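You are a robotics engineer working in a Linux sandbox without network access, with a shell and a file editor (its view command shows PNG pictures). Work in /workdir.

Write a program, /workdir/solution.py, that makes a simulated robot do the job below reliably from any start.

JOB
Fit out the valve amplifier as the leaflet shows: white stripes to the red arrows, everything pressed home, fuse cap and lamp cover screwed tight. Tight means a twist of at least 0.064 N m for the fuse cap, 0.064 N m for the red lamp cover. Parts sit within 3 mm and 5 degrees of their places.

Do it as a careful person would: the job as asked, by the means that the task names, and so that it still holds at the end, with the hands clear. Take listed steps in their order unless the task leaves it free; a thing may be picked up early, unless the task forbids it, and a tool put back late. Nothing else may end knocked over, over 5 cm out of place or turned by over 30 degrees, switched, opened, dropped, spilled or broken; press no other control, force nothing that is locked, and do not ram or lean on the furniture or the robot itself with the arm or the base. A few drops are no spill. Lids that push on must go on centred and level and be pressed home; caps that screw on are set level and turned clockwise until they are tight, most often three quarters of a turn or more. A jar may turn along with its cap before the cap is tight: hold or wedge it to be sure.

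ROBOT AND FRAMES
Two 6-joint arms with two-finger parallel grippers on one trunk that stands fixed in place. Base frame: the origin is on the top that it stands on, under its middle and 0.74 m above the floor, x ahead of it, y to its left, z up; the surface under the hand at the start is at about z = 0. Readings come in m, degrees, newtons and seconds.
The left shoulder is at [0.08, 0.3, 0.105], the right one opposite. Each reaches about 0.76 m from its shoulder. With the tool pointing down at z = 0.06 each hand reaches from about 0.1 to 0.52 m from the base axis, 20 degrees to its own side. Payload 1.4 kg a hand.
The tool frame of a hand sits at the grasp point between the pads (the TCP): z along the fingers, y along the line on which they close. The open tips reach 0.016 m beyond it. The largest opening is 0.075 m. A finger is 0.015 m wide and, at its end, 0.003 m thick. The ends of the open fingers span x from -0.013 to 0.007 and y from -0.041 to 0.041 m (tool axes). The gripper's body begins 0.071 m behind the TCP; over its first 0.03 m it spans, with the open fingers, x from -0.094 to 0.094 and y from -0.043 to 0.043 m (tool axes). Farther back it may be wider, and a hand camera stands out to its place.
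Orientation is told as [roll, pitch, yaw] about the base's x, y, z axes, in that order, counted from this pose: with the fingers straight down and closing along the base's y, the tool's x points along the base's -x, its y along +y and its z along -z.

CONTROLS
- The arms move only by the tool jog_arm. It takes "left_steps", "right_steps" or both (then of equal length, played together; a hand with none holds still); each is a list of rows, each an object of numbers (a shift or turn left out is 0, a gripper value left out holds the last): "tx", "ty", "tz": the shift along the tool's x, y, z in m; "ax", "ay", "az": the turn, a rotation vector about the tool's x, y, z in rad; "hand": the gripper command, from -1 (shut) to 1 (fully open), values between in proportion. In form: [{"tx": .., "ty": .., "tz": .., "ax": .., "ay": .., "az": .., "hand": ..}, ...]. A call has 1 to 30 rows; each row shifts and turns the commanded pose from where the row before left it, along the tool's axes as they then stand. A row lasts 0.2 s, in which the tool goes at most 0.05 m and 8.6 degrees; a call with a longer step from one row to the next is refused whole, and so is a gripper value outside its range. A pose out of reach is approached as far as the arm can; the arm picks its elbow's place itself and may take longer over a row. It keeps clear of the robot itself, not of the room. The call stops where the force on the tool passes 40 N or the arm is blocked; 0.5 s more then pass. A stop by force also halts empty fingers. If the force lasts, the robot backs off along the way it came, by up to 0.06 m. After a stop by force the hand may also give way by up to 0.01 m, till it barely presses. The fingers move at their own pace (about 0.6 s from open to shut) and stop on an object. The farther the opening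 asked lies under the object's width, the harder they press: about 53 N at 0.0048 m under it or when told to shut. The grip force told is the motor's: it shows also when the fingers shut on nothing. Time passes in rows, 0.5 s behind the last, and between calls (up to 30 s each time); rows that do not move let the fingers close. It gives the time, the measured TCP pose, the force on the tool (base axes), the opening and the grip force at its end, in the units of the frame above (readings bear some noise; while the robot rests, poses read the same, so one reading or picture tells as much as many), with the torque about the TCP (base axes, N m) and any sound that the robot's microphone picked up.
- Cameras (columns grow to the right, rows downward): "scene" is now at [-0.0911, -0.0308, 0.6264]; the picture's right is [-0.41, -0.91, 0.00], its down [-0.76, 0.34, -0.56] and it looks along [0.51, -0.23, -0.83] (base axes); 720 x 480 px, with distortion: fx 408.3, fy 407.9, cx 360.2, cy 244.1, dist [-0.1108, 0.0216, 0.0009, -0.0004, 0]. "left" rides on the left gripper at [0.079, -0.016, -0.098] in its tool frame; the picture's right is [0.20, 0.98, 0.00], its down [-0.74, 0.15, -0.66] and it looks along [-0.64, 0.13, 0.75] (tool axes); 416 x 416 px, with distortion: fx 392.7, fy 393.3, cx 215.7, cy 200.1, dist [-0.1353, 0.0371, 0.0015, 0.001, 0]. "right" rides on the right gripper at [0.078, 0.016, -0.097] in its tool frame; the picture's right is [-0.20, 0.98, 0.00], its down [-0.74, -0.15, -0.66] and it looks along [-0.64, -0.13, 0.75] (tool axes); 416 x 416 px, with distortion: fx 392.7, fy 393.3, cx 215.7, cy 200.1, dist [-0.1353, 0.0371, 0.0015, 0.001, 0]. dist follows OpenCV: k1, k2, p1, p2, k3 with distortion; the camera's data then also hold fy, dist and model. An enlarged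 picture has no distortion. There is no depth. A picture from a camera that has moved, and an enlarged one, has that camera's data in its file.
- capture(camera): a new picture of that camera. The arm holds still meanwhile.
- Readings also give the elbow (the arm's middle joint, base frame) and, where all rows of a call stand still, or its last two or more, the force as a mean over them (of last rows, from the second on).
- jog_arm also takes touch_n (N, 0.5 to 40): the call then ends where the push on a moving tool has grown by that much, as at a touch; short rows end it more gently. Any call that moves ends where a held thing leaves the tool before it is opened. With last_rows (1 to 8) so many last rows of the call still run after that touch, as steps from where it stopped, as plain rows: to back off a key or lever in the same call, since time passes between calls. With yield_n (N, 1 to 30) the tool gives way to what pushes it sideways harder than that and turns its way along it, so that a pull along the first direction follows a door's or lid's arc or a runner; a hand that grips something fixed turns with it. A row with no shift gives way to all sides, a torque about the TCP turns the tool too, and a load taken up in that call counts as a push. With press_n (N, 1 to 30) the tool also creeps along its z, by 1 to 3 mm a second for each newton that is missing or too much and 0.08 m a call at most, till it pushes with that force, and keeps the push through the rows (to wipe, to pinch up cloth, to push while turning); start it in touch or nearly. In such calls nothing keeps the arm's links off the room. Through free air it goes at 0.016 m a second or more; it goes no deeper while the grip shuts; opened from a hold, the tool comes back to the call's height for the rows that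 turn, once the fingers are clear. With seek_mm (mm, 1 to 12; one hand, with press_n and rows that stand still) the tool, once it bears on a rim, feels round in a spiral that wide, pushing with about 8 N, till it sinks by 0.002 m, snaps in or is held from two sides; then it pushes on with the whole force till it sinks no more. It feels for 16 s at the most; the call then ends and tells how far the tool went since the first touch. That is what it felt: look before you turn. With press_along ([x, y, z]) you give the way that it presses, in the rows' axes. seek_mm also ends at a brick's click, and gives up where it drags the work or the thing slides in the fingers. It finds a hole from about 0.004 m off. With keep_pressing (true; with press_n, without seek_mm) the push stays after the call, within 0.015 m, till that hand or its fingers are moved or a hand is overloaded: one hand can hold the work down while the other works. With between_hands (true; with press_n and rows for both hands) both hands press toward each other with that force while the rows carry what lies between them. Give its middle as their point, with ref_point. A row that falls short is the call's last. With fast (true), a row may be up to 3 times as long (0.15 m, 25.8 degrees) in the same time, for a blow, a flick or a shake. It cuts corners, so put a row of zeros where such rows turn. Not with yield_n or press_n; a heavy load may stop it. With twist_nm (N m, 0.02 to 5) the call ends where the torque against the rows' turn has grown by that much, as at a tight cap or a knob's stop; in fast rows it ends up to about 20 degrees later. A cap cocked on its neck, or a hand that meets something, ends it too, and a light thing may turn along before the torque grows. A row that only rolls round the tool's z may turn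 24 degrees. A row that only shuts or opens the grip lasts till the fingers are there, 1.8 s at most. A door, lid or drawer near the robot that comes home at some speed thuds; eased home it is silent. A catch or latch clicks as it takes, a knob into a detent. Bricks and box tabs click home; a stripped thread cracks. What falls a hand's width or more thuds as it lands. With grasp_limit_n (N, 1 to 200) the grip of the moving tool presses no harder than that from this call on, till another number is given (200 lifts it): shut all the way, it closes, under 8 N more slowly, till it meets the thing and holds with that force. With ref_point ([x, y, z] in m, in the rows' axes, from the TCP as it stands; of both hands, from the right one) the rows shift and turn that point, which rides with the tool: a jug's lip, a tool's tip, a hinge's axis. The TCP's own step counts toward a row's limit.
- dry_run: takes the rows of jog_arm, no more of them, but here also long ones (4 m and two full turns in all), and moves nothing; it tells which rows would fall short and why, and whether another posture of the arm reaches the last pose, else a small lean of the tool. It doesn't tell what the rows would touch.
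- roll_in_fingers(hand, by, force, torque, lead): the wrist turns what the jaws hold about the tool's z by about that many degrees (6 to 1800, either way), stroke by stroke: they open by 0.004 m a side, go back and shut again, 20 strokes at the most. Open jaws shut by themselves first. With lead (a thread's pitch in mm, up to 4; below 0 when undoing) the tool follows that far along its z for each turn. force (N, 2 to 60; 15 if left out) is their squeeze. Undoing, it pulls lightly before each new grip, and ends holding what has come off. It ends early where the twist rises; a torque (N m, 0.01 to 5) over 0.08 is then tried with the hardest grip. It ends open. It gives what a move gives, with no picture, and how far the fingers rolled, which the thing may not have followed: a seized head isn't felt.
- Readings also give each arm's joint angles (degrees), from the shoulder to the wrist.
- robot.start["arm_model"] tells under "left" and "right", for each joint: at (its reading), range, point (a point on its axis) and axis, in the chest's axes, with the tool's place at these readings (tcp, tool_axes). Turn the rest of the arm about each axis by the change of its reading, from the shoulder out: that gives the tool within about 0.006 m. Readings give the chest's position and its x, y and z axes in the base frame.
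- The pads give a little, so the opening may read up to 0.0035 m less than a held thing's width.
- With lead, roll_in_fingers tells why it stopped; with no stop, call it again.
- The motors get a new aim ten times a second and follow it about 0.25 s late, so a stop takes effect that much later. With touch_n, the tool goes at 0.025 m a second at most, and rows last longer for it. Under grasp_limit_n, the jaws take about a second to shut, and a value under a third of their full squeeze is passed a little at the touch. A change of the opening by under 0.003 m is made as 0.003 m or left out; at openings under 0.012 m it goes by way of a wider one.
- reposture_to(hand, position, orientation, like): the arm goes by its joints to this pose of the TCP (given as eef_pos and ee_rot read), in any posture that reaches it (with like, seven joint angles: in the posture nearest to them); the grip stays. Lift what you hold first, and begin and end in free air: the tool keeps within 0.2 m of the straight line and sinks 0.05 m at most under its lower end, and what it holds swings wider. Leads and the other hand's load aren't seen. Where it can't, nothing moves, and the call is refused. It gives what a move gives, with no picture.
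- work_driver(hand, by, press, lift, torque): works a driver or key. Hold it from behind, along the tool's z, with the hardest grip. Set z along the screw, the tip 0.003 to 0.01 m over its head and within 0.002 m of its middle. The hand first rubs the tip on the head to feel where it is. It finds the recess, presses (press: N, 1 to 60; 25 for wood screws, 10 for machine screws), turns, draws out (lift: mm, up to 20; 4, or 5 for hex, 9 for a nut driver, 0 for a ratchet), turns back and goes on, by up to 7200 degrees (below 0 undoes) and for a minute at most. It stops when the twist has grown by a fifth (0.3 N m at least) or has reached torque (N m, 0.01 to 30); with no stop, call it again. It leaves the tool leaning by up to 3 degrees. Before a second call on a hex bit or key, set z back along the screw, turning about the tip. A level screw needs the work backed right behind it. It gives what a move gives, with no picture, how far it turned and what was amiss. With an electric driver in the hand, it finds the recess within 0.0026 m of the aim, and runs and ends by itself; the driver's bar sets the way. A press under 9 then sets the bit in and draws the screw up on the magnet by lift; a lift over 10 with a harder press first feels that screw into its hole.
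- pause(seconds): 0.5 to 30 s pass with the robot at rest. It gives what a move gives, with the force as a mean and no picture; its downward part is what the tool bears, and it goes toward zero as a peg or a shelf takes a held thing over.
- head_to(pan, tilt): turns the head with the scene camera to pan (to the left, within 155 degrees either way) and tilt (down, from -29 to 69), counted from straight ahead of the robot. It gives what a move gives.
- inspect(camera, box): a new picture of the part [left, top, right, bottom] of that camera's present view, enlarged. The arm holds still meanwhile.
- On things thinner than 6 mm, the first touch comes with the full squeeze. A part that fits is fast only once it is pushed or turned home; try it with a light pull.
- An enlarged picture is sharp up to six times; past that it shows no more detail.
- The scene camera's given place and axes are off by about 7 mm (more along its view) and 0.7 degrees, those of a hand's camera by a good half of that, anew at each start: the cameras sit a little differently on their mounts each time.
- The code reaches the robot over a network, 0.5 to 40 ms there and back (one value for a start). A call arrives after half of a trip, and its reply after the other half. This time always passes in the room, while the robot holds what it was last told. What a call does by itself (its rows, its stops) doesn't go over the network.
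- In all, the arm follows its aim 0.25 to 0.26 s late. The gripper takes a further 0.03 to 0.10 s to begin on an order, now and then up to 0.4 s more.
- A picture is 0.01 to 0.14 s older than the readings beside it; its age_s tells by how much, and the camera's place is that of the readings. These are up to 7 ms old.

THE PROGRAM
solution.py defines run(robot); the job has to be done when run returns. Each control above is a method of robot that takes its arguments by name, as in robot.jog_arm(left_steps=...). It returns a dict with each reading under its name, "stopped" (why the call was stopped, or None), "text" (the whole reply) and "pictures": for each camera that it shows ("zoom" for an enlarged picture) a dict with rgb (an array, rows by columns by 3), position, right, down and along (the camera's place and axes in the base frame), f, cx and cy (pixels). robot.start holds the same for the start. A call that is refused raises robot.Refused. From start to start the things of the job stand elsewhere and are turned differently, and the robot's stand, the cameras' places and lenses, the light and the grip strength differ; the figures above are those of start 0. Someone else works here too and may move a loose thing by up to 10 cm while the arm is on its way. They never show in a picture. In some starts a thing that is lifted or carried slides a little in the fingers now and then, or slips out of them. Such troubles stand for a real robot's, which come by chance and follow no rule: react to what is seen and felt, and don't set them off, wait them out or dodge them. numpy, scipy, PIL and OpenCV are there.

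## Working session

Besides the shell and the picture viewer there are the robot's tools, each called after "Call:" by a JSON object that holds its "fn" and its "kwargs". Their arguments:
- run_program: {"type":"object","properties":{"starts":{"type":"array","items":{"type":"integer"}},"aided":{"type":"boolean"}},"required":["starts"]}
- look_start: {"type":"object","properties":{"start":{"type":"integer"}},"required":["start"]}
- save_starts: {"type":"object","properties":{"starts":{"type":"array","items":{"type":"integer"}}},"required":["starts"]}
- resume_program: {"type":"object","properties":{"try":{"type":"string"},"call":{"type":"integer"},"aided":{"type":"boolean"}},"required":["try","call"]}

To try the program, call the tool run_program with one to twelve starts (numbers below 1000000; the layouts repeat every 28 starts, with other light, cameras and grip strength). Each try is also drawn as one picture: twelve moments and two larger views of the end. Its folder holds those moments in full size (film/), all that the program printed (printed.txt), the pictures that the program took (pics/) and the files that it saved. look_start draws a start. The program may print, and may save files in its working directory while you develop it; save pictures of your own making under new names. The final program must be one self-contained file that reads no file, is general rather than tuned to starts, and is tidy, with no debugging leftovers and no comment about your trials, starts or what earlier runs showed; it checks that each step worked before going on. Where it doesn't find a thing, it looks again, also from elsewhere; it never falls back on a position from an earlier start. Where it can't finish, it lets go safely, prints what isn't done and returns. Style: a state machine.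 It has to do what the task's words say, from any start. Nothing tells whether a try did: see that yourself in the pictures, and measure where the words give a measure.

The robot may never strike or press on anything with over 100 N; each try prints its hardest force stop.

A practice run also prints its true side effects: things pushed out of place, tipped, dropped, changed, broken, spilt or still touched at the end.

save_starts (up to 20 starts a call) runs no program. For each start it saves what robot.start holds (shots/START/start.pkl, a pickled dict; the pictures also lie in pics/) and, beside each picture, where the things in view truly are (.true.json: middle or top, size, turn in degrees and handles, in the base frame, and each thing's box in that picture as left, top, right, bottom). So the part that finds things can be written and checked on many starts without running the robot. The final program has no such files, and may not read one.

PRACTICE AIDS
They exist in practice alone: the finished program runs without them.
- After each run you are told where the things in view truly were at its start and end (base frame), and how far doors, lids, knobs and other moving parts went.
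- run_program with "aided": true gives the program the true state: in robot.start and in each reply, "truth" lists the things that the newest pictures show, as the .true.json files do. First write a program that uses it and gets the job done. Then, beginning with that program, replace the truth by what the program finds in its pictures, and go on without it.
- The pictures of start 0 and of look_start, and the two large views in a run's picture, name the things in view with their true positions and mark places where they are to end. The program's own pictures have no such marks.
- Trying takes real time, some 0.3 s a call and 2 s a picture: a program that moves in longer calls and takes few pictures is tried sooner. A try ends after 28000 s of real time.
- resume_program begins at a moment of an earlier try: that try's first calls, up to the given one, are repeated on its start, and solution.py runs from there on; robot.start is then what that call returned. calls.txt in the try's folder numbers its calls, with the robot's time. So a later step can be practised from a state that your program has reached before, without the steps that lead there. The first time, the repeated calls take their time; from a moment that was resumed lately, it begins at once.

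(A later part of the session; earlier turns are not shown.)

View /tmp/a.png

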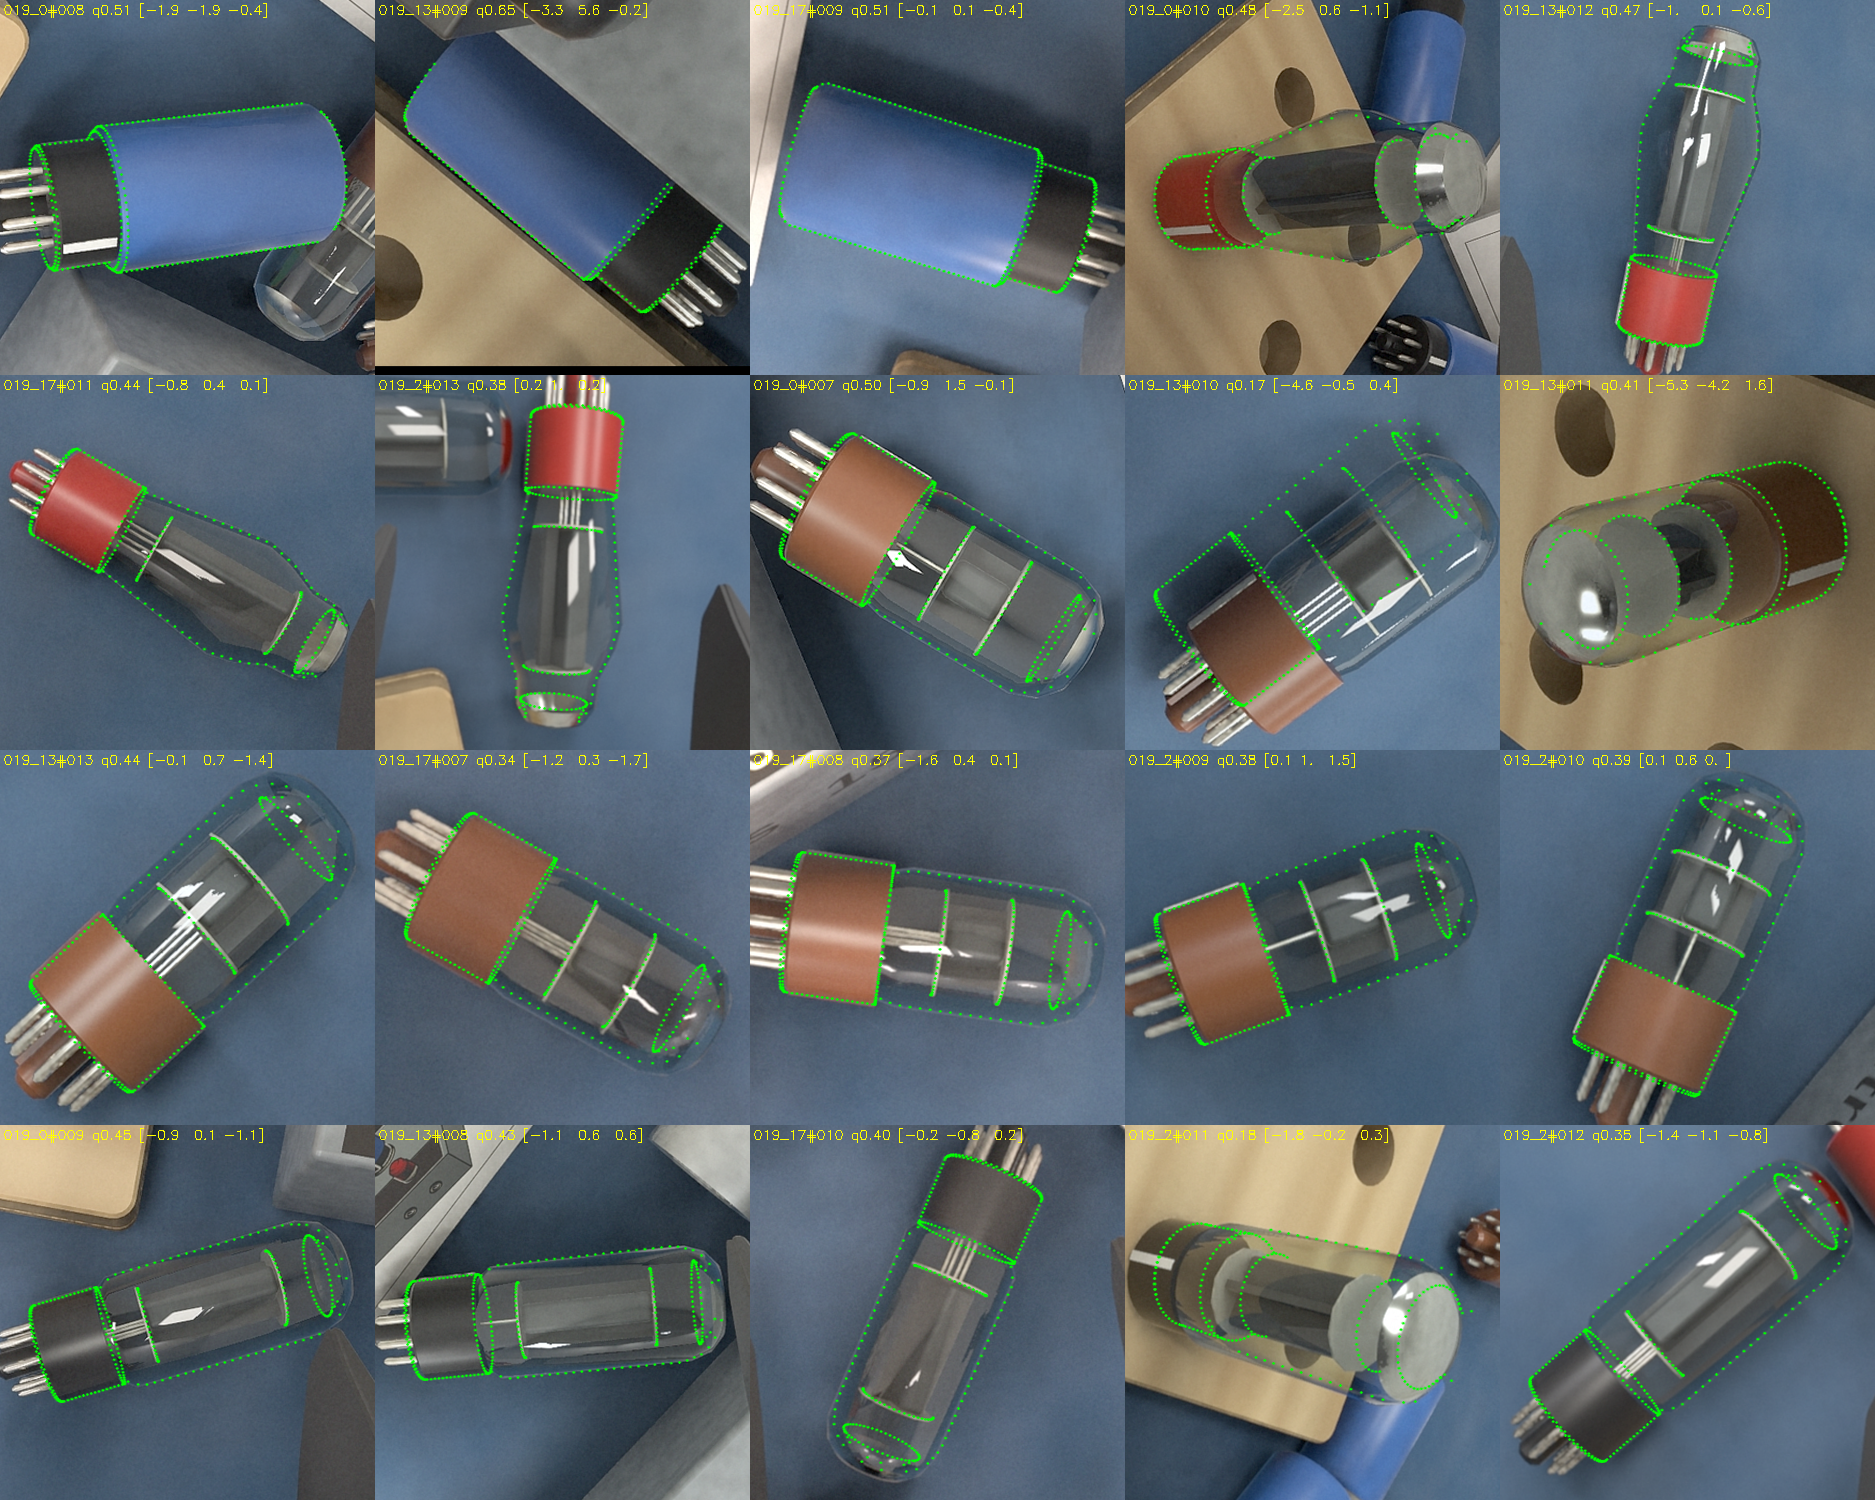

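```bash
cd /workdir; ls; wc -l src/*.py dev/*.py
```

```text
bak
build.sh
dev
mont.py
pics
runs
shots
solution.py
src
start0
   190 src/10_geometry.py
   321 src/20_calibration.py
   194 src/30_rig.py
   232 src/40_space.py
   302 src/50_parts.py
   432 src/60_vision.py
   117 src/65_edges.py
   298 src/70_plan.py
   262 src/80_eyes.py
   190 src/85_hands.py
   237 src/90_job.py
    51 dev/data.py
    27 dev/e1.py
    30 dev/e2.py
    47 dev/e3.py
    36 dev/e4.py
    39 dev/e5.py
    53 dev/e6.py
    69 dev/exp.py
    73 dev/kin0.py
    26 dev/rec.py
  2775 dev/sol.py
    36 dev/symb.py
     3 dev/w_all.py
    34 dev/w_data.py
     5 dev/w_sub.py
    18 dev/why.py
    86 dev/wrap.py
  6183 total
```

```bash
cd /workdir; cat src/00* src/10* src/20* 2>/dev/null
```

```text
"""Fits out the valve amplifier in the order of its leaflet."""
import enum
import functools
import itertools
from dataclasses import dataclass, field

import cv2
import numpy as np
from scipy.ndimage import minimum_filter1d
from scipy.sparse.csgraph import dijkstra
from scipy.spatial import ConvexHull
from scipy.spatial.transform import Rotation

# ----------------------------------------------------------------------------
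# Geometry and kinematics (metres and radians; poses are 4 x 4 matrices)
# ----------------------------------------------------------------------------

DEG, MM = np.pi / 180, 0.001
UP = np.array([0.0, 0.0, 1.0])
TOOL_DOWN = np.diag([-1.0, 1.0, -1.0])
SIDES = {"left": 1, "right": -1}
JOINT_LOW = np.array([-148, -88, 2, -88, 2, -118]) * DEG
JOINT_HIGH = np.array([173, 118, 175, 88, 178, 118]) * DEG
SHOULDER_OFFSET, UPPER_ARM, FOREARM, WRIST_DROP = 0.02, 0.264, (0.245, 0.0, 0.06), 0.074
WRIST_TO_TCP = np.array([-0.044, 0.0, -0.1663])


class Trouble(Exception):
    """A step has not worked."""


def axis_turn(axis, angle):
    """Rotation matrices about the x, y or z axis (0, 1, 2) for one angle or an array of them."""
    angle = np.asarray(angle, float)
    i, j = (axis + 1) % 3, (axis + 2) % 3
    turn = np.zeros(angle.shape + (3, 3))
    turn[..., axis, axis] = 1
    turn[..., i, i] = turn[..., j, j] = np.cos(angle)
    turn[..., j, i] = np.sin(angle)
    turn[..., i, j] = -turn[..., j, i]
    return turn


def pose(turn=np.eye(3), place=(0.0, 0.0, 0.0)):
    turn, place = np.asarray(turn), np.asarray(place)
    result = np.zeros(np.broadcast_shapes(turn.shape[:-2], place.shape[:-1]) + (4, 4))
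    result[..., :3, :3], result[..., :3, 3], result[..., 3, 3] = turn, place, 1
    return result


def spun(angle):
    return pose(axis_turn(2, angle))


def flat_pose(x, y, yaw, z=0.0):
    return pose(axis_turn(2, yaw), (x, y, z))


def inverse(frame):
    back = np.swapaxes(frame[..., :3, :3], -1, -2)
    return pose(back, -(back @ frame[..., :3, 3:])[..., 0])


def apply(frame, points):
    return np.asarray(points, float) @ np.swapaxes(frame[..., :3, :3], -1, -2) + (
        frame[..., None, :3, 3] if frame.ndim > 2 else frame[:3, 3])


def shifted(frame, shift):
    return pose(frame[..., :3, :3], frame[..., :3, 3] + shift)


def from_step(step):
    """The pose made by a shift and a rotation vector."""
    return pose(cv2.Rodrigues(np.asarray(step[3:], float))[0], step[:3])


def step_between(start, end):
    """Shift and rotation vector from one pose to another, in the axes of the first."""
    change = inverse(start) @ end
    return np.concatenate([change[..., :3, 3], Rotation.from_matrix(change[..., :3, :3]).as_rotvec()], -1)


def unit(vector):
    return vector / np.maximum(np.linalg.norm(vector, axis=-1, keepdims=True), 1e-12)


def wrap(angle):
    return (angle + np.pi) % (2 * np.pi) - np.pi


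def heading(vector):
    return np.arctan2(vector[..., 1], vector[..., 0])


def along_axis(axis, place, hint=UP):
    """A pose whose z is the axis and whose x lies toward the hint."""
    z = unit(np.asarray(axis, float))
    if abs(z @ unit(np.asarray(hint, float))) > 0.99:
        hint = np.eye(3)[np.argmin(abs(z))]
    x = unit(hint - z * (z @ hint))
    return pose(np.column_stack([x, np.cross(z, x), z]), place)


def circle(count):
    """Level unit vectors, evenly spread."""
    angles = np.arange(count) * 2 * np.pi / count
    return np.column_stack([np.cos(angles), np.sin(angles), 0 * angles])


def other_side(side):
    return "left" if side == "right" else "right"


def arm_root(side):
    return np.array([0.06, 0.3 * SIDES[side], 0.105])


def link_frames(side, joints):
    """Frames of the upper arm, forearm, wrist, wrist's end and tool."""
    sign, q = SIDES[side], np.moveaxis(np.asarray(joints), -1, 0)
    turn = axis_turn(2, -sign * q[0])
    place = arm_root(side) + turn[..., 0] * SHOULDER_OFFSET
    frames = []
    for bend, link in ((q[1], (0, 0, UPPER_ARM)), (q[2] - np.pi / 2, FOREARM), (q[3] - np.pi / 2, (0, 0, -WRIST_DROP))):
        turn = turn @ axis_turn(1, bend)
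        frames.append(pose(turn, place))
        place = place + turn @ np.array(link)
    turn = turn @ axis_turn(0, sign * (q[4] - np.pi / 2))
    frames.append(pose(turn, place))
    turn = turn @ axis_turn(2, sign * q[5])
    return frames + [pose(turn @ TOOL_DOWN, place + turn @ WRIST_TO_TCP)]


def tool_pose(side, joints):
    return link_frames(side, joints)[-1]


def joints_for(side, tool):
    """Elbow-up joint angles for tool poses; not a number where the arm is too short."""
    sign, turn = SIDES[side], tool[..., :3, :3] @ TOOL_DOWN
    wrist = tool[..., :3, 3] - turn @ WRIST_TO_TCP - arm_root(side)
    swing = heading(wrist)
    rest = axis_turn(2, -swing) @ turn
    pitch = np.arctan2(rest[..., 0, 2], rest[..., 2, 2])
    out = np.hypot(wrist[..., 0], wrist[..., 1]) - SHOULDER_OFFSET + WRIST_DROP * np.sin(pitch)
    up = wrist[..., 2] + WRIST_DROP * np.cos(pitch)
    fore = np.linalg.norm(FOREARM)
    cosine = (out ** 2 + up ** 2 - UPPER_ARM ** 2 - fore ** 2) / (2 * UPPER_ARM * fore)
    bend = np.arccos(np.where(abs(cosine) <= 1, cosine, np.nan))
    shoulder = np.arctan2(out, up) - np.arctan2(fore * np.sin(bend), UPPER_ARM + fore * cosine)
    elbow = bend + np.arctan2(FOREARM[2], FOREARM[0])
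    return np.stack([-sign * swing, shoulder, elbow, pitch + np.pi - shoulder - elbow,
                     np.pi / 2 - sign * np.arcsin(np.clip(rest[..., 1, 2], -1, 1)),
                     sign * np.arctan2(rest[..., 1, 0], rest[..., 1, 1])], -1)


def wrist_room(joints):
    """How far the wrist is from coming over the first joint's axis, where the arm loses its way."""
    q = np.moveaxis(np.asarray(joints), -1, 0)
    return (SHOULDER_OFFSET + UPPER_ARM * np.sin(q[1]) + FOREARM[0] * np.sin(q[1] + q[2]) - FOREARM[2] * np.cos(q[1] + q[2])
            + WRIST_DROP * np.sin(q[1] + q[2] + q[3]) - 0.04)


def joint_margin(joints):
    """How far a posture is from the joints' ends and from the stretched or sideways-locked arm."""
    low = np.maximum(JOINT_LOW, np.array([-148, -88, 30, -88, 12, -118]) * DEG)
    high = np.minimum(JOINT_HIGH, np.array([173, 118, 175, 88, 168, 118]) * DEG)
    return np.nan_to_num(np.minimum(joints - low, high - joints).min(-1), nan=-1.0)


def gravity_torques(side, joints):
    """Rough torque of the arm's own weight about each joint."""
    upper, fore, wrist, end, tool = link_frames(side, joints)
    places = [frame[:3, 3] for frame in (upper, fore, wrist, end)]
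    masses = [(1.3, (places[0] + places[1]) / 2), (1.0, (places[1] + places[2]) / 2),
              (0.8, (places[2] + places[3]) / 2), (0.75, places[3] + 0.07 * tool[:3, 2])]
    axes = [upper[:3, 1]] * 3 + [end[:3, 0] * SIDES[side]]
    torques = np.zeros(6)
    for k, (place, axis) in enumerate(zip(places, axes)):
        lever = sum(mass * (centre - place) for mass, centre in masses[k:])
        torques[k + 1] = 9.81 * (lever[0] * axis[1] - lever[1] * axis[0])
    return torques


def slopes(function, point, size=1e-5):
    """Value and Jacobian of a function, by differences."""
    value = function(point)
    return value, np.stack([(function(point + size * e) - value) / size for e in np.eye(len(point))], -1)


# ----------------------------------------------------------------------------
# Pictures, and the calibration of arms and cameras against the chassis
# ----------------------------------------------------------------------------

DECK_Z, SOCKET_Z = 0.0555, 0.059
FRONT_SOCKETS = [(-0.002, y) for y in (0.136, 0.074, 0.012, -0.062, -0.124)]
BACK_SOCKETS = [(0.062, y) for y in (0.096, 0.034, -0.032)]
SHAFTS = [(-0.0635, y) for y in (0.150, 0.098, 0.046, -0.006)]
PIN_HOLES = [(0.00875 * np.cos(a), 0.00875 * np.sin(a)) for a in np.arange(22.5, 360, 45) * DEG]
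DIAL_DOTS = [(0.017 * np.cos(a), 0.017 * np.sin(a)) for a in np.arange(-120, 121, 30) * DEG]
FINGERTIP = np.array([(5.6, 0.16, 15.2), (-4.7, 0.16, 15.2), (-31.7, 0.16, -12), (5.6, 7.4, -12), (5.6, 2.7, 15.2)]) * MM


class Picture:
    """A picture with its lens and the best known pose of its camera."""

    def __init__(self, camera, data):
        self.camera, self.rgb = camera, np.asarray(data["rgb"])
        self.size = np.array(self.rgb.shape[1::-1])
        self.focal = np.array([data["f"], data.get("fy", data["f"])])
        self.centre = np.array([data["cx"], data["cy"]])
        self.distortion = np.asarray(data.get("dist", np.zeros(5)), float)
        left, _, right = np.linalg.svd(np.column_stack([data["right"], data["down"], data["along"]]))
        self.told = pose(left @ right, data["position"])
        self.frame = self.told

    def project(self, points, frame=None):
        """Pixels of points; far outside of the picture for points that the camera cannot see."""
        frame = self.frame if frame is None else frame
        local = (np.asarray(points) - frame[:3, 3]) @ frame[:3, :3]
        depth = np.maximum(local[..., 2], 1e-4)
        x, y = local[..., 0] / depth, local[..., 1] / depth
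        square = x * x + y * y
        if self.distortion.any():
            k1, k2, p1, p2 = self.distortion[:4]
            gain = 1 + np.minimum(square, 2.5) * (k1 + k2 * np.minimum(square, 2.5))
            x, y = (x * gain + 2 * p1 * x * y + p2 * (square + 2 * x * x),
                    y * gain + 2 * p2 * x * y + p1 * (square + 2 * y * y))
        pixels = np.stack([x, y], -1) * self.focal + self.centre
        return np.where(((local[..., 2] > 0.01) & (square < 3))[..., None], pixels, -1e4)

    def rays(self, pixels):
        lens = np.array([[self.focal[0], 0, self.centre[0]], [0, self.focal[1], self.centre[1]], [0, 0, 1]])
        flat = cv2.undistortPointsIter(np.reshape(pixels, (-1, 1, 2)).astype(float), lens, self.distortion,
                                       None, None, (cv2.TERM_CRITERIA_COUNT, 20, 0))[:, 0]
        return np.column_stack([flat, np.ones(len(flat))]) @ self.frame[:3, :3].T

    def on_level(self, pixels, z):
        rays = self.rays(pixels)
        return self.frame[:3, 3] + rays * (z - self.frame[2, 3]) / rays[:, 2:]

    def holds(self, pixels, border=1):
        return np.all((pixels >= border) & (pixels <= self.size - 1 - border), -1)

    def scale_at(self, point):
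        """Metres for each pixel at that point."""
        return np.linalg.norm(point - self.frame[:3, 3], axis=-1) / self.focal[0]


def sample(image, pixels):
    """Image values at an array of pixels, interpolated."""
    flat = pixels.reshape(-1, 2).astype(np.float32)
    width = 1024
    padded = np.pad(flat, ((0, width - len(flat) % width), (0, 0))).reshape(-1, width, 2)
    values = cv2.remap(image, padded, None, cv2.INTER_LINEAR, borderMode=cv2.BORDER_REPLICATE)
    return values.reshape((-1,) + image.shape[2:])[:len(flat)].reshape(pixels.shape[:-1] + image.shape[2:])


def level_grid(x_range, y_range, z, step):
    x, y = np.meshgrid(np.arange(*x_range, step), np.arange(*y_range, step), indexing="ij")
    return np.stack([x, y, np.full(x.shape, z)], -1)


def peak_of(scores):
    """Best score and its place between the cells, or None where that lies on the border."""
    i, j = np.unravel_index(np.argmax(scores), scores.shape)
    if not (0 < i < scores.shape[0] - 1 and 0 < j < scores.shape[1] - 1):
        return None
    place = []
    for k, (a, b, c) in ((i, scores[i - 1:i + 2, j]), (j, scores[i, j - 1:j + 2])):
        place.append(k + 0.5 * (a - c) / min(a - 2 * b + c, -1e-9))
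    return scores[i, j], np.array(place)


def pattern(half, step, ground, discs):
    """A square drawing of discs, each given as x, y, radius and shade."""
    cells = np.arange(-round(half / step), round(half / step) + 1) * step
    drawing = np.full((len(cells), len(cells)), ground, np.float32)
    for x, y, radius, shade in discs:
        cover = np.clip((radius - np.hypot(cells[:, None] - x, cells - y)) / (1.5 * step) + 0.5, 0, 1)
        drawing += (cover * (shade - drawing)).astype(np.float32)
    return drawing


def find_pattern(picture, grey, frame, centre, drawing, step, reach, least):
    """The pixel at which a flat pattern shows that is expected round a point of the frame."""
    cells = np.arange(-(len(drawing) // 2 + round(reach / step)), len(drawing) // 2 + round(reach / step) + 1) * step
    grid = np.stack(np.broadcast_arrays(cells[:, None], cells, 0.0), -1) + centre
    pixels = picture.project(apply(frame, grid))
    patch = sample(grey, pixels)
    found = peak_of(cv2.matchTemplate(patch, drawing, cv2.TM_CCOEFF_NORMED))
    if found is None or found[0] < least or patch.std() < 6:
        return None
    pixel = picture.project(apply(frame, centre + np.append(found[1] - round(reach / step), 0) * step))
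    return pixel if picture.holds(pixel, 0.6 * step * len(drawing) / 2 / picture.scale_at(apply(frame, centre))) else None


def chassis_marks(picture, chassis, screens, reach=None):
    """Points of the chassis and their pixels: whole sockets and dials within a reach, else single holes and dots."""
    grey = picture.rgb.min(2).astype(np.float32)
    if reach:
        step = 0.0006
        socket = pattern(0.019, step, 0.5, [(0, 0, 0.0158, 1), (0, 0, 0.0042, 0), (-0.004, 0, 0.002, 0)]
                         + [(x, y, 0.0014, 0.1) for x, y in PIN_HOLES])
        dial = cv2.GaussianBlur(pattern(0.019, step, 0, [(x, y, 0.0014, 1) for x, y in DIAL_DOTS]), (0, 0), 1)
        wanted = [((x, y, SOCKET_Z), socket, 0.7) for x, y in FRONT_SOCKETS + BACK_SOCKETS]
        wanted += [((x, y, DECK_Z), dial, 0.45) for x, y in SHAFTS]
    else:
        step, reach = 0.0003, 0.0018
        hole = cv2.GaussianBlur(pattern(0.0027, step, 1, [(0, 0, 0.0014, 0)]), (0, 0), 1)
        dot = cv2.GaussianBlur(pattern(0.003, step, 0, [(0, 0, 0.001, 1)]), (0, 0), 1.3)
        wanted = [((x + u, y + v, SOCKET_Z), hole, 0.8) for x, y in FRONT_SOCKETS + BACK_SOCKETS for u, v in PIN_HOLES]
        wanted += [((x + u, y + v, DECK_Z), dot, 0.8) for x, y in SHAFTS for u, v in DIAL_DOTS]
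    points, pixels = [], []
    eye, places = picture.frame[:3, 3], apply(chassis, [centre for centre, _, _ in wanted]) + 0.002 * UP
    shows = (unit(eye - places)[:, 2] > 0.2) & picture.holds(picture.project(places), 0) & ~screens.hide(eye, places)
    for centre, drawing, least in itertools.compress(wanted, shows):
        pixel = find_pattern(picture, grey, chassis, np.array(centre), drawing, step, reach, least)
        if pixel is not None:
            points.append(centre)
            pixels.append(pixel)
    return np.reshape(points, (-1, 3)), np.reshape(pixels, (-1, 2))


class Calibration:
    """A Kalman filter over the chassis' pose, the cameras' mounts and the errors of the joints.

    Each camera also has a passing error that is forgotten as its joints move on, so that
    the latest look at the chassis counts most while the arm stays near that posture.
    """

    PASSING = {"scene": np.array([3e-4] * 3 + [0.03 * DEG] * 3), "arm": np.array([0.1, 0.06, 0.06, 0.12, 0.14, 0.1]) * DEG}
    MOUNT_SPREAD = [0.003, 0.003, 0.008] + [0.35 * DEG] * 3

    def __init__(self, start):
        blocks = {"chassis": ([0, 0, 0], [0.02, 0.02, 0.05]),
                  "scene mount": ([0] * 6, [0.005, 0.005, 0.015] + [0.6 * DEG] * 3),
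                  "scene passing": ([0] * 6, self.PASSING["scene"])}
        self.nominal_mount, self.joints, self.play = {}, {}, {}
        for side in SIDES:
            blocks[side + " mount"] = ([0] * 6, self.MOUNT_SPREAD)
            blocks[side + " zero"] = ([0] * 6, np.array([0.7, 0.7, 0.7, 1.5, 1.5, 2.5]) * DEG)
            blocks[side + " flex"] = (np.array([0, 0.03, 0.03, 0.3, 0.3, 0]) * DEG, np.array([0, 0.05, 0.05, 0.3, 0.3, 0]) * DEG)
            blocks[side + " play"] = (np.array([0.12, 0.03, 0.02, 0.02, 0.05, 0.04]) * DEG,
                                      np.array([0.06, 0.02, 0.02, 0.04, 0.05, 0.05]) * DEG)
            blocks[side + " sag"] = (np.array([0, 0, 0, 0.11, 0.15, 0]) * DEG, np.array([0, 0, 0, 0.1, 0.1, 0]) * DEG)
            blocks[side + " passing"] = ([0] * 6, self.PASSING["arm"])
            tool = read_tool(start, side)
            self.nominal_mount[side] = inverse(tool) @ Picture(side, start["pictures"][side]).told
            self.joints[side], self.play[side] = joints_for(side, tool), np.zeros(6)
        ends = np.cumsum([len(mean) for mean, _ in blocks.values()])
        self.at = {name: np.arange(end - len(blocks[name][0]), end) for name, end in zip(blocks, ends)}
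        self.state = np.concatenate([mean for mean, _ in blocks.values()]).astype(float)
        self.covariance = np.diag(np.concatenate([spread for _, spread in blocks.values()]) ** 2 + 1e-14)

    @property
    def chassis(self):
        return flat_pose(*self.state[self.at["chassis"]])

    def forget(self, block, kept, spread):
        index = self.at[block]
        self.state[index] *= kept
        gain = np.ones(len(self.state))
        gain[index] = kept
        self.covariance *= np.outer(gain, gain)
        self.covariance[index, index] += (1 - np.square(kept)) * np.square(spread)

    def place_chassis(self, x, y, yaw):
        self.forget("chassis", 0.0, [0.015, 0.015, 0.04])
        self.state[self.at["chassis"]] = x, y, yaw

    def head_moved(self):
        self.forget("scene passing", 0.0, self.PASSING["scene"])

    def arm_moved(self, side, joints):
        change = joints - self.joints[side]
        self.joints[side] = joints
        self.play[side] = np.clip(self.play[side] - change / (0.15 * DEG), -1, 1)
        self.forget(side + " passing", np.exp(-abs(change) / (12 * DEG)), self.PASSING["arm"])

    def joint_errors(self, side, torques, state=None):
        state = self.state if state is None else state
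        zero, flex, play, sag, passing = (state[self.at[f"{side} {name}"]] for name in ("zero", "flex", "play", "sag", "passing"))
        return zero + flex * torques + play * self.play[side] + sag * np.tanh(torques / 0.1) + passing

    def true_joints(self, side, read):
        return read + self.joint_errors(side, gravity_torques(side, read))

    def read_joints(self, side, true):
        rough = true - self.joint_errors(side, gravity_torques(side, true))
        return true - self.joint_errors(side, gravity_torques(side, rough))

    def mount(self, side, state=None):
        state = self.state if state is None else state
        return self.nominal_mount[side] @ from_step(state[self.at[side + " mount"]])

    def camera_model(self, picture):
        """The camera's true pose as a function of the filter's state."""
        side = picture.camera
        if side == "scene":
            return lambda state: picture.told @ from_step(state[self.at["scene mount"]] + state[self.at["scene passing"]])
        read = joints_for(side, picture.told @ inverse(self.nominal_mount[side]))
        torques = gravity_torques(side, read)
        return lambda state: tool_pose(side, read + self.joint_errors(side, torques, state)) @ self.mount(side, state)

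    def locate(self, picture):
        picture.frame = self.camera_model(picture)(self.state)

    def fitted(self, picture, camera, points, pixels, noise):
        """State, covariance and pixel misses after taking in where points show; camera gives its pose among them for a state."""
        used = np.concatenate([index for name, index in self.at.items() if name.startswith((picture.camera, "chassis"))])
        state, weights = self.state.copy(), np.ones(len(points))
        for turn in range(4):
            frame = camera(state)
            if turn < 2:
                moves = np.zeros((6, len(state)))
                moves[:, used] = step_between(frame, np.array([camera(state + 1e-5 * e) for e in np.eye(len(state))[used]])).T / 1e-5
            expected, pixel_slopes = slopes(lambda step: picture.project(points, frame @ from_step(step)), np.zeros(6))
            misses = np.linalg.norm(pixels - expected, axis=1)
            if turn:
                weights = 1 / (1 + (misses / (2.5 * noise)) ** 2) ** 2
            scale = (np.sqrt(weights) / noise)[:, None]
            rows, triangle = np.linalg.qr((pixel_slopes * scale[..., None]).reshape(-1, 6))
            measure = triangle @ moves
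            gain = np.linalg.solve(measure @ self.covariance @ measure.T + np.eye(len(measure)), measure @ self.covariance).T
            state = self.state + gain @ (rows.T @ ((pixels - expected) * scale).ravel() + measure @ (state - self.state))
        covariance = self.covariance - gain @ measure @ self.covariance
        return state, (covariance + covariance.T) / 2, misses

    def take_in(self, picture, screens, reach=None):
        """Refines the calibration from a picture of the chassis; returns how many marks agree."""
        camera = self.camera_model(picture)

        def over_chassis(state):
            return inverse(flat_pose(*state[self.at["chassis"]])) @ camera(state)

        self.locate(picture)
        chassis, count = self.chassis, 0
        scale = picture.scale_at(chassis[:3, 3] + UP * DECK_Z)
        for search in ([reach, 0.004] if reach else []):
            points, pixels = chassis_marks(picture, chassis, screens, search)
            if len(points) < 2:
                break
            state = self.fitted(picture, over_chassis, points, pixels, max(0.0008 / scale, 0.5))[0]
            picture.frame, chassis = camera(state), flat_pose(*state[self.at["chassis"]])
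        points, pixels = chassis_marks(picture, chassis, screens)
        if len(points) >= 5:
            noise = max(0.00015 / scale, 0.35)
            state, covariance, misses = self.fitted(picture, over_chassis, points, pixels, noise)
            count = int(np.sum(misses < 2.5 * noise))
            if count >= max(5, 0.6 * len(points)):
                self.state, self.covariance = state, covariance
            else:
                count = 0
        self.locate(picture)
        return count

    def take_in_fingertips(self, pictures, opening):
        """Refines a hand camera's mount from the open fingers, which are dark in all of its pictures."""
        lens, side, half, reach = pictures[0], pictures[0].camera, 26, 14
        shade = np.minimum(np.max([picture.rgb.max(2) for picture in pictures], 0), 110).astype(np.float32)
        state, covariance = self.state, self.covariance
        for _ in range(2):
            tips, pixels = [], []
            for outline in ((FINGERTIP + (0, opening / 2, 0)) * (1, sign, 1) for sign in (-1, 1)):
                corners = lens.project(outline, self.mount(side, state))
                centre = np.round(corners[0] + (0, 15))
                drawing = np.full((8 * (2 * half + 1),) * 2, 255, np.uint8)
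                cv2.fillPoly(drawing, [np.round(8 * (corners - centre + half) + 3.5).astype(np.int32)], 0)
                drawing = cv2.resize(drawing, None, fx=1 / 8, fy=1 / 8, interpolation=cv2.INTER_AREA).astype(np.float32)
                patch = cv2.getRectSubPix(shade, (2 * (half + reach) + 1,) * 2, tuple(centre))
                found = peak_of(cv2.matchTemplate(patch, drawing, cv2.TM_CCOEFF_NORMED))
                if found and found[0] > 0.85:
                    tips.append(outline[0])
                    pixels.append(corners[0] + found[1][::-1] - reach)
            if len(tips) < 2:
                return False
            state, covariance, _ = self.fitted(lens, functools.partial(self.mount, side), np.array(tips), np.array(pixels), 0.6)
        self.state, self.covariance = state, covariance
        return True

    def fix_chassis(self):
        """From now on the chassis is where it is now thought to be, and all else is told against it."""
        index = self.at["chassis"]
        shared = self.covariance[:, index]
        self.covariance = self.covariance - shared @ np.linalg.solve(shared[index], shared.T) + 1e-14 * np.eye(len(self.state))


def read_tool(reply, side):
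    turn = Rotation.from_euler("xyz", reply[side + "_ee_rot"], degrees=True).as_matrix()
    return pose(turn @ TOOL_DOWN, reply[side + "_eef_pos"])


def find_chassis(picture):
    """The chassis' x, y and yaw from its eight white sockets in a wide picture, or None."""
    step = 0.003
    grid = level_grid((0.0, 0.8), (-0.8, 0.8), SOCKET_Z, step)
    pixels = picture.project(grid)
    grey = sample(picture.rgb.min(2).astype(np.float32), pixels) * picture.holds(pixels)
    socket = pattern(0.024, step, 0.5, [(0, 0, 0.0158, 1), (0, 0, 0.005, 0.4)])
    match = cv2.matchTemplate(np.pad(grey.astype(np.float32), len(socket) // 2), socket, cv2.TM_CCOEFF_NORMED)
    match = cv2.dilate(np.clip(np.nan_to_num(match), 0, 1), np.ones((2, 2))) ** 2
    best = (0.0, None)
    for yaw in np.arange(-45, 45.1, 1.5) * DEG:
        offsets = np.round(np.array(FRONT_SOCKETS + BACK_SOCKETS) @ axis_turn(2, yaw)[:2, :2].T / step).astype(int)
        total = sum(np.roll(match, -offset, (0, 1)) for offset in offsets)
        cell = np.unravel_index(np.argmax(total), total.shape)
        best = max(best, (total[cell], (*grid[cell][:2], yaw)), key=lambda entry: entry[0])
    return best[1] if best[0] > 2.5 else None
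```

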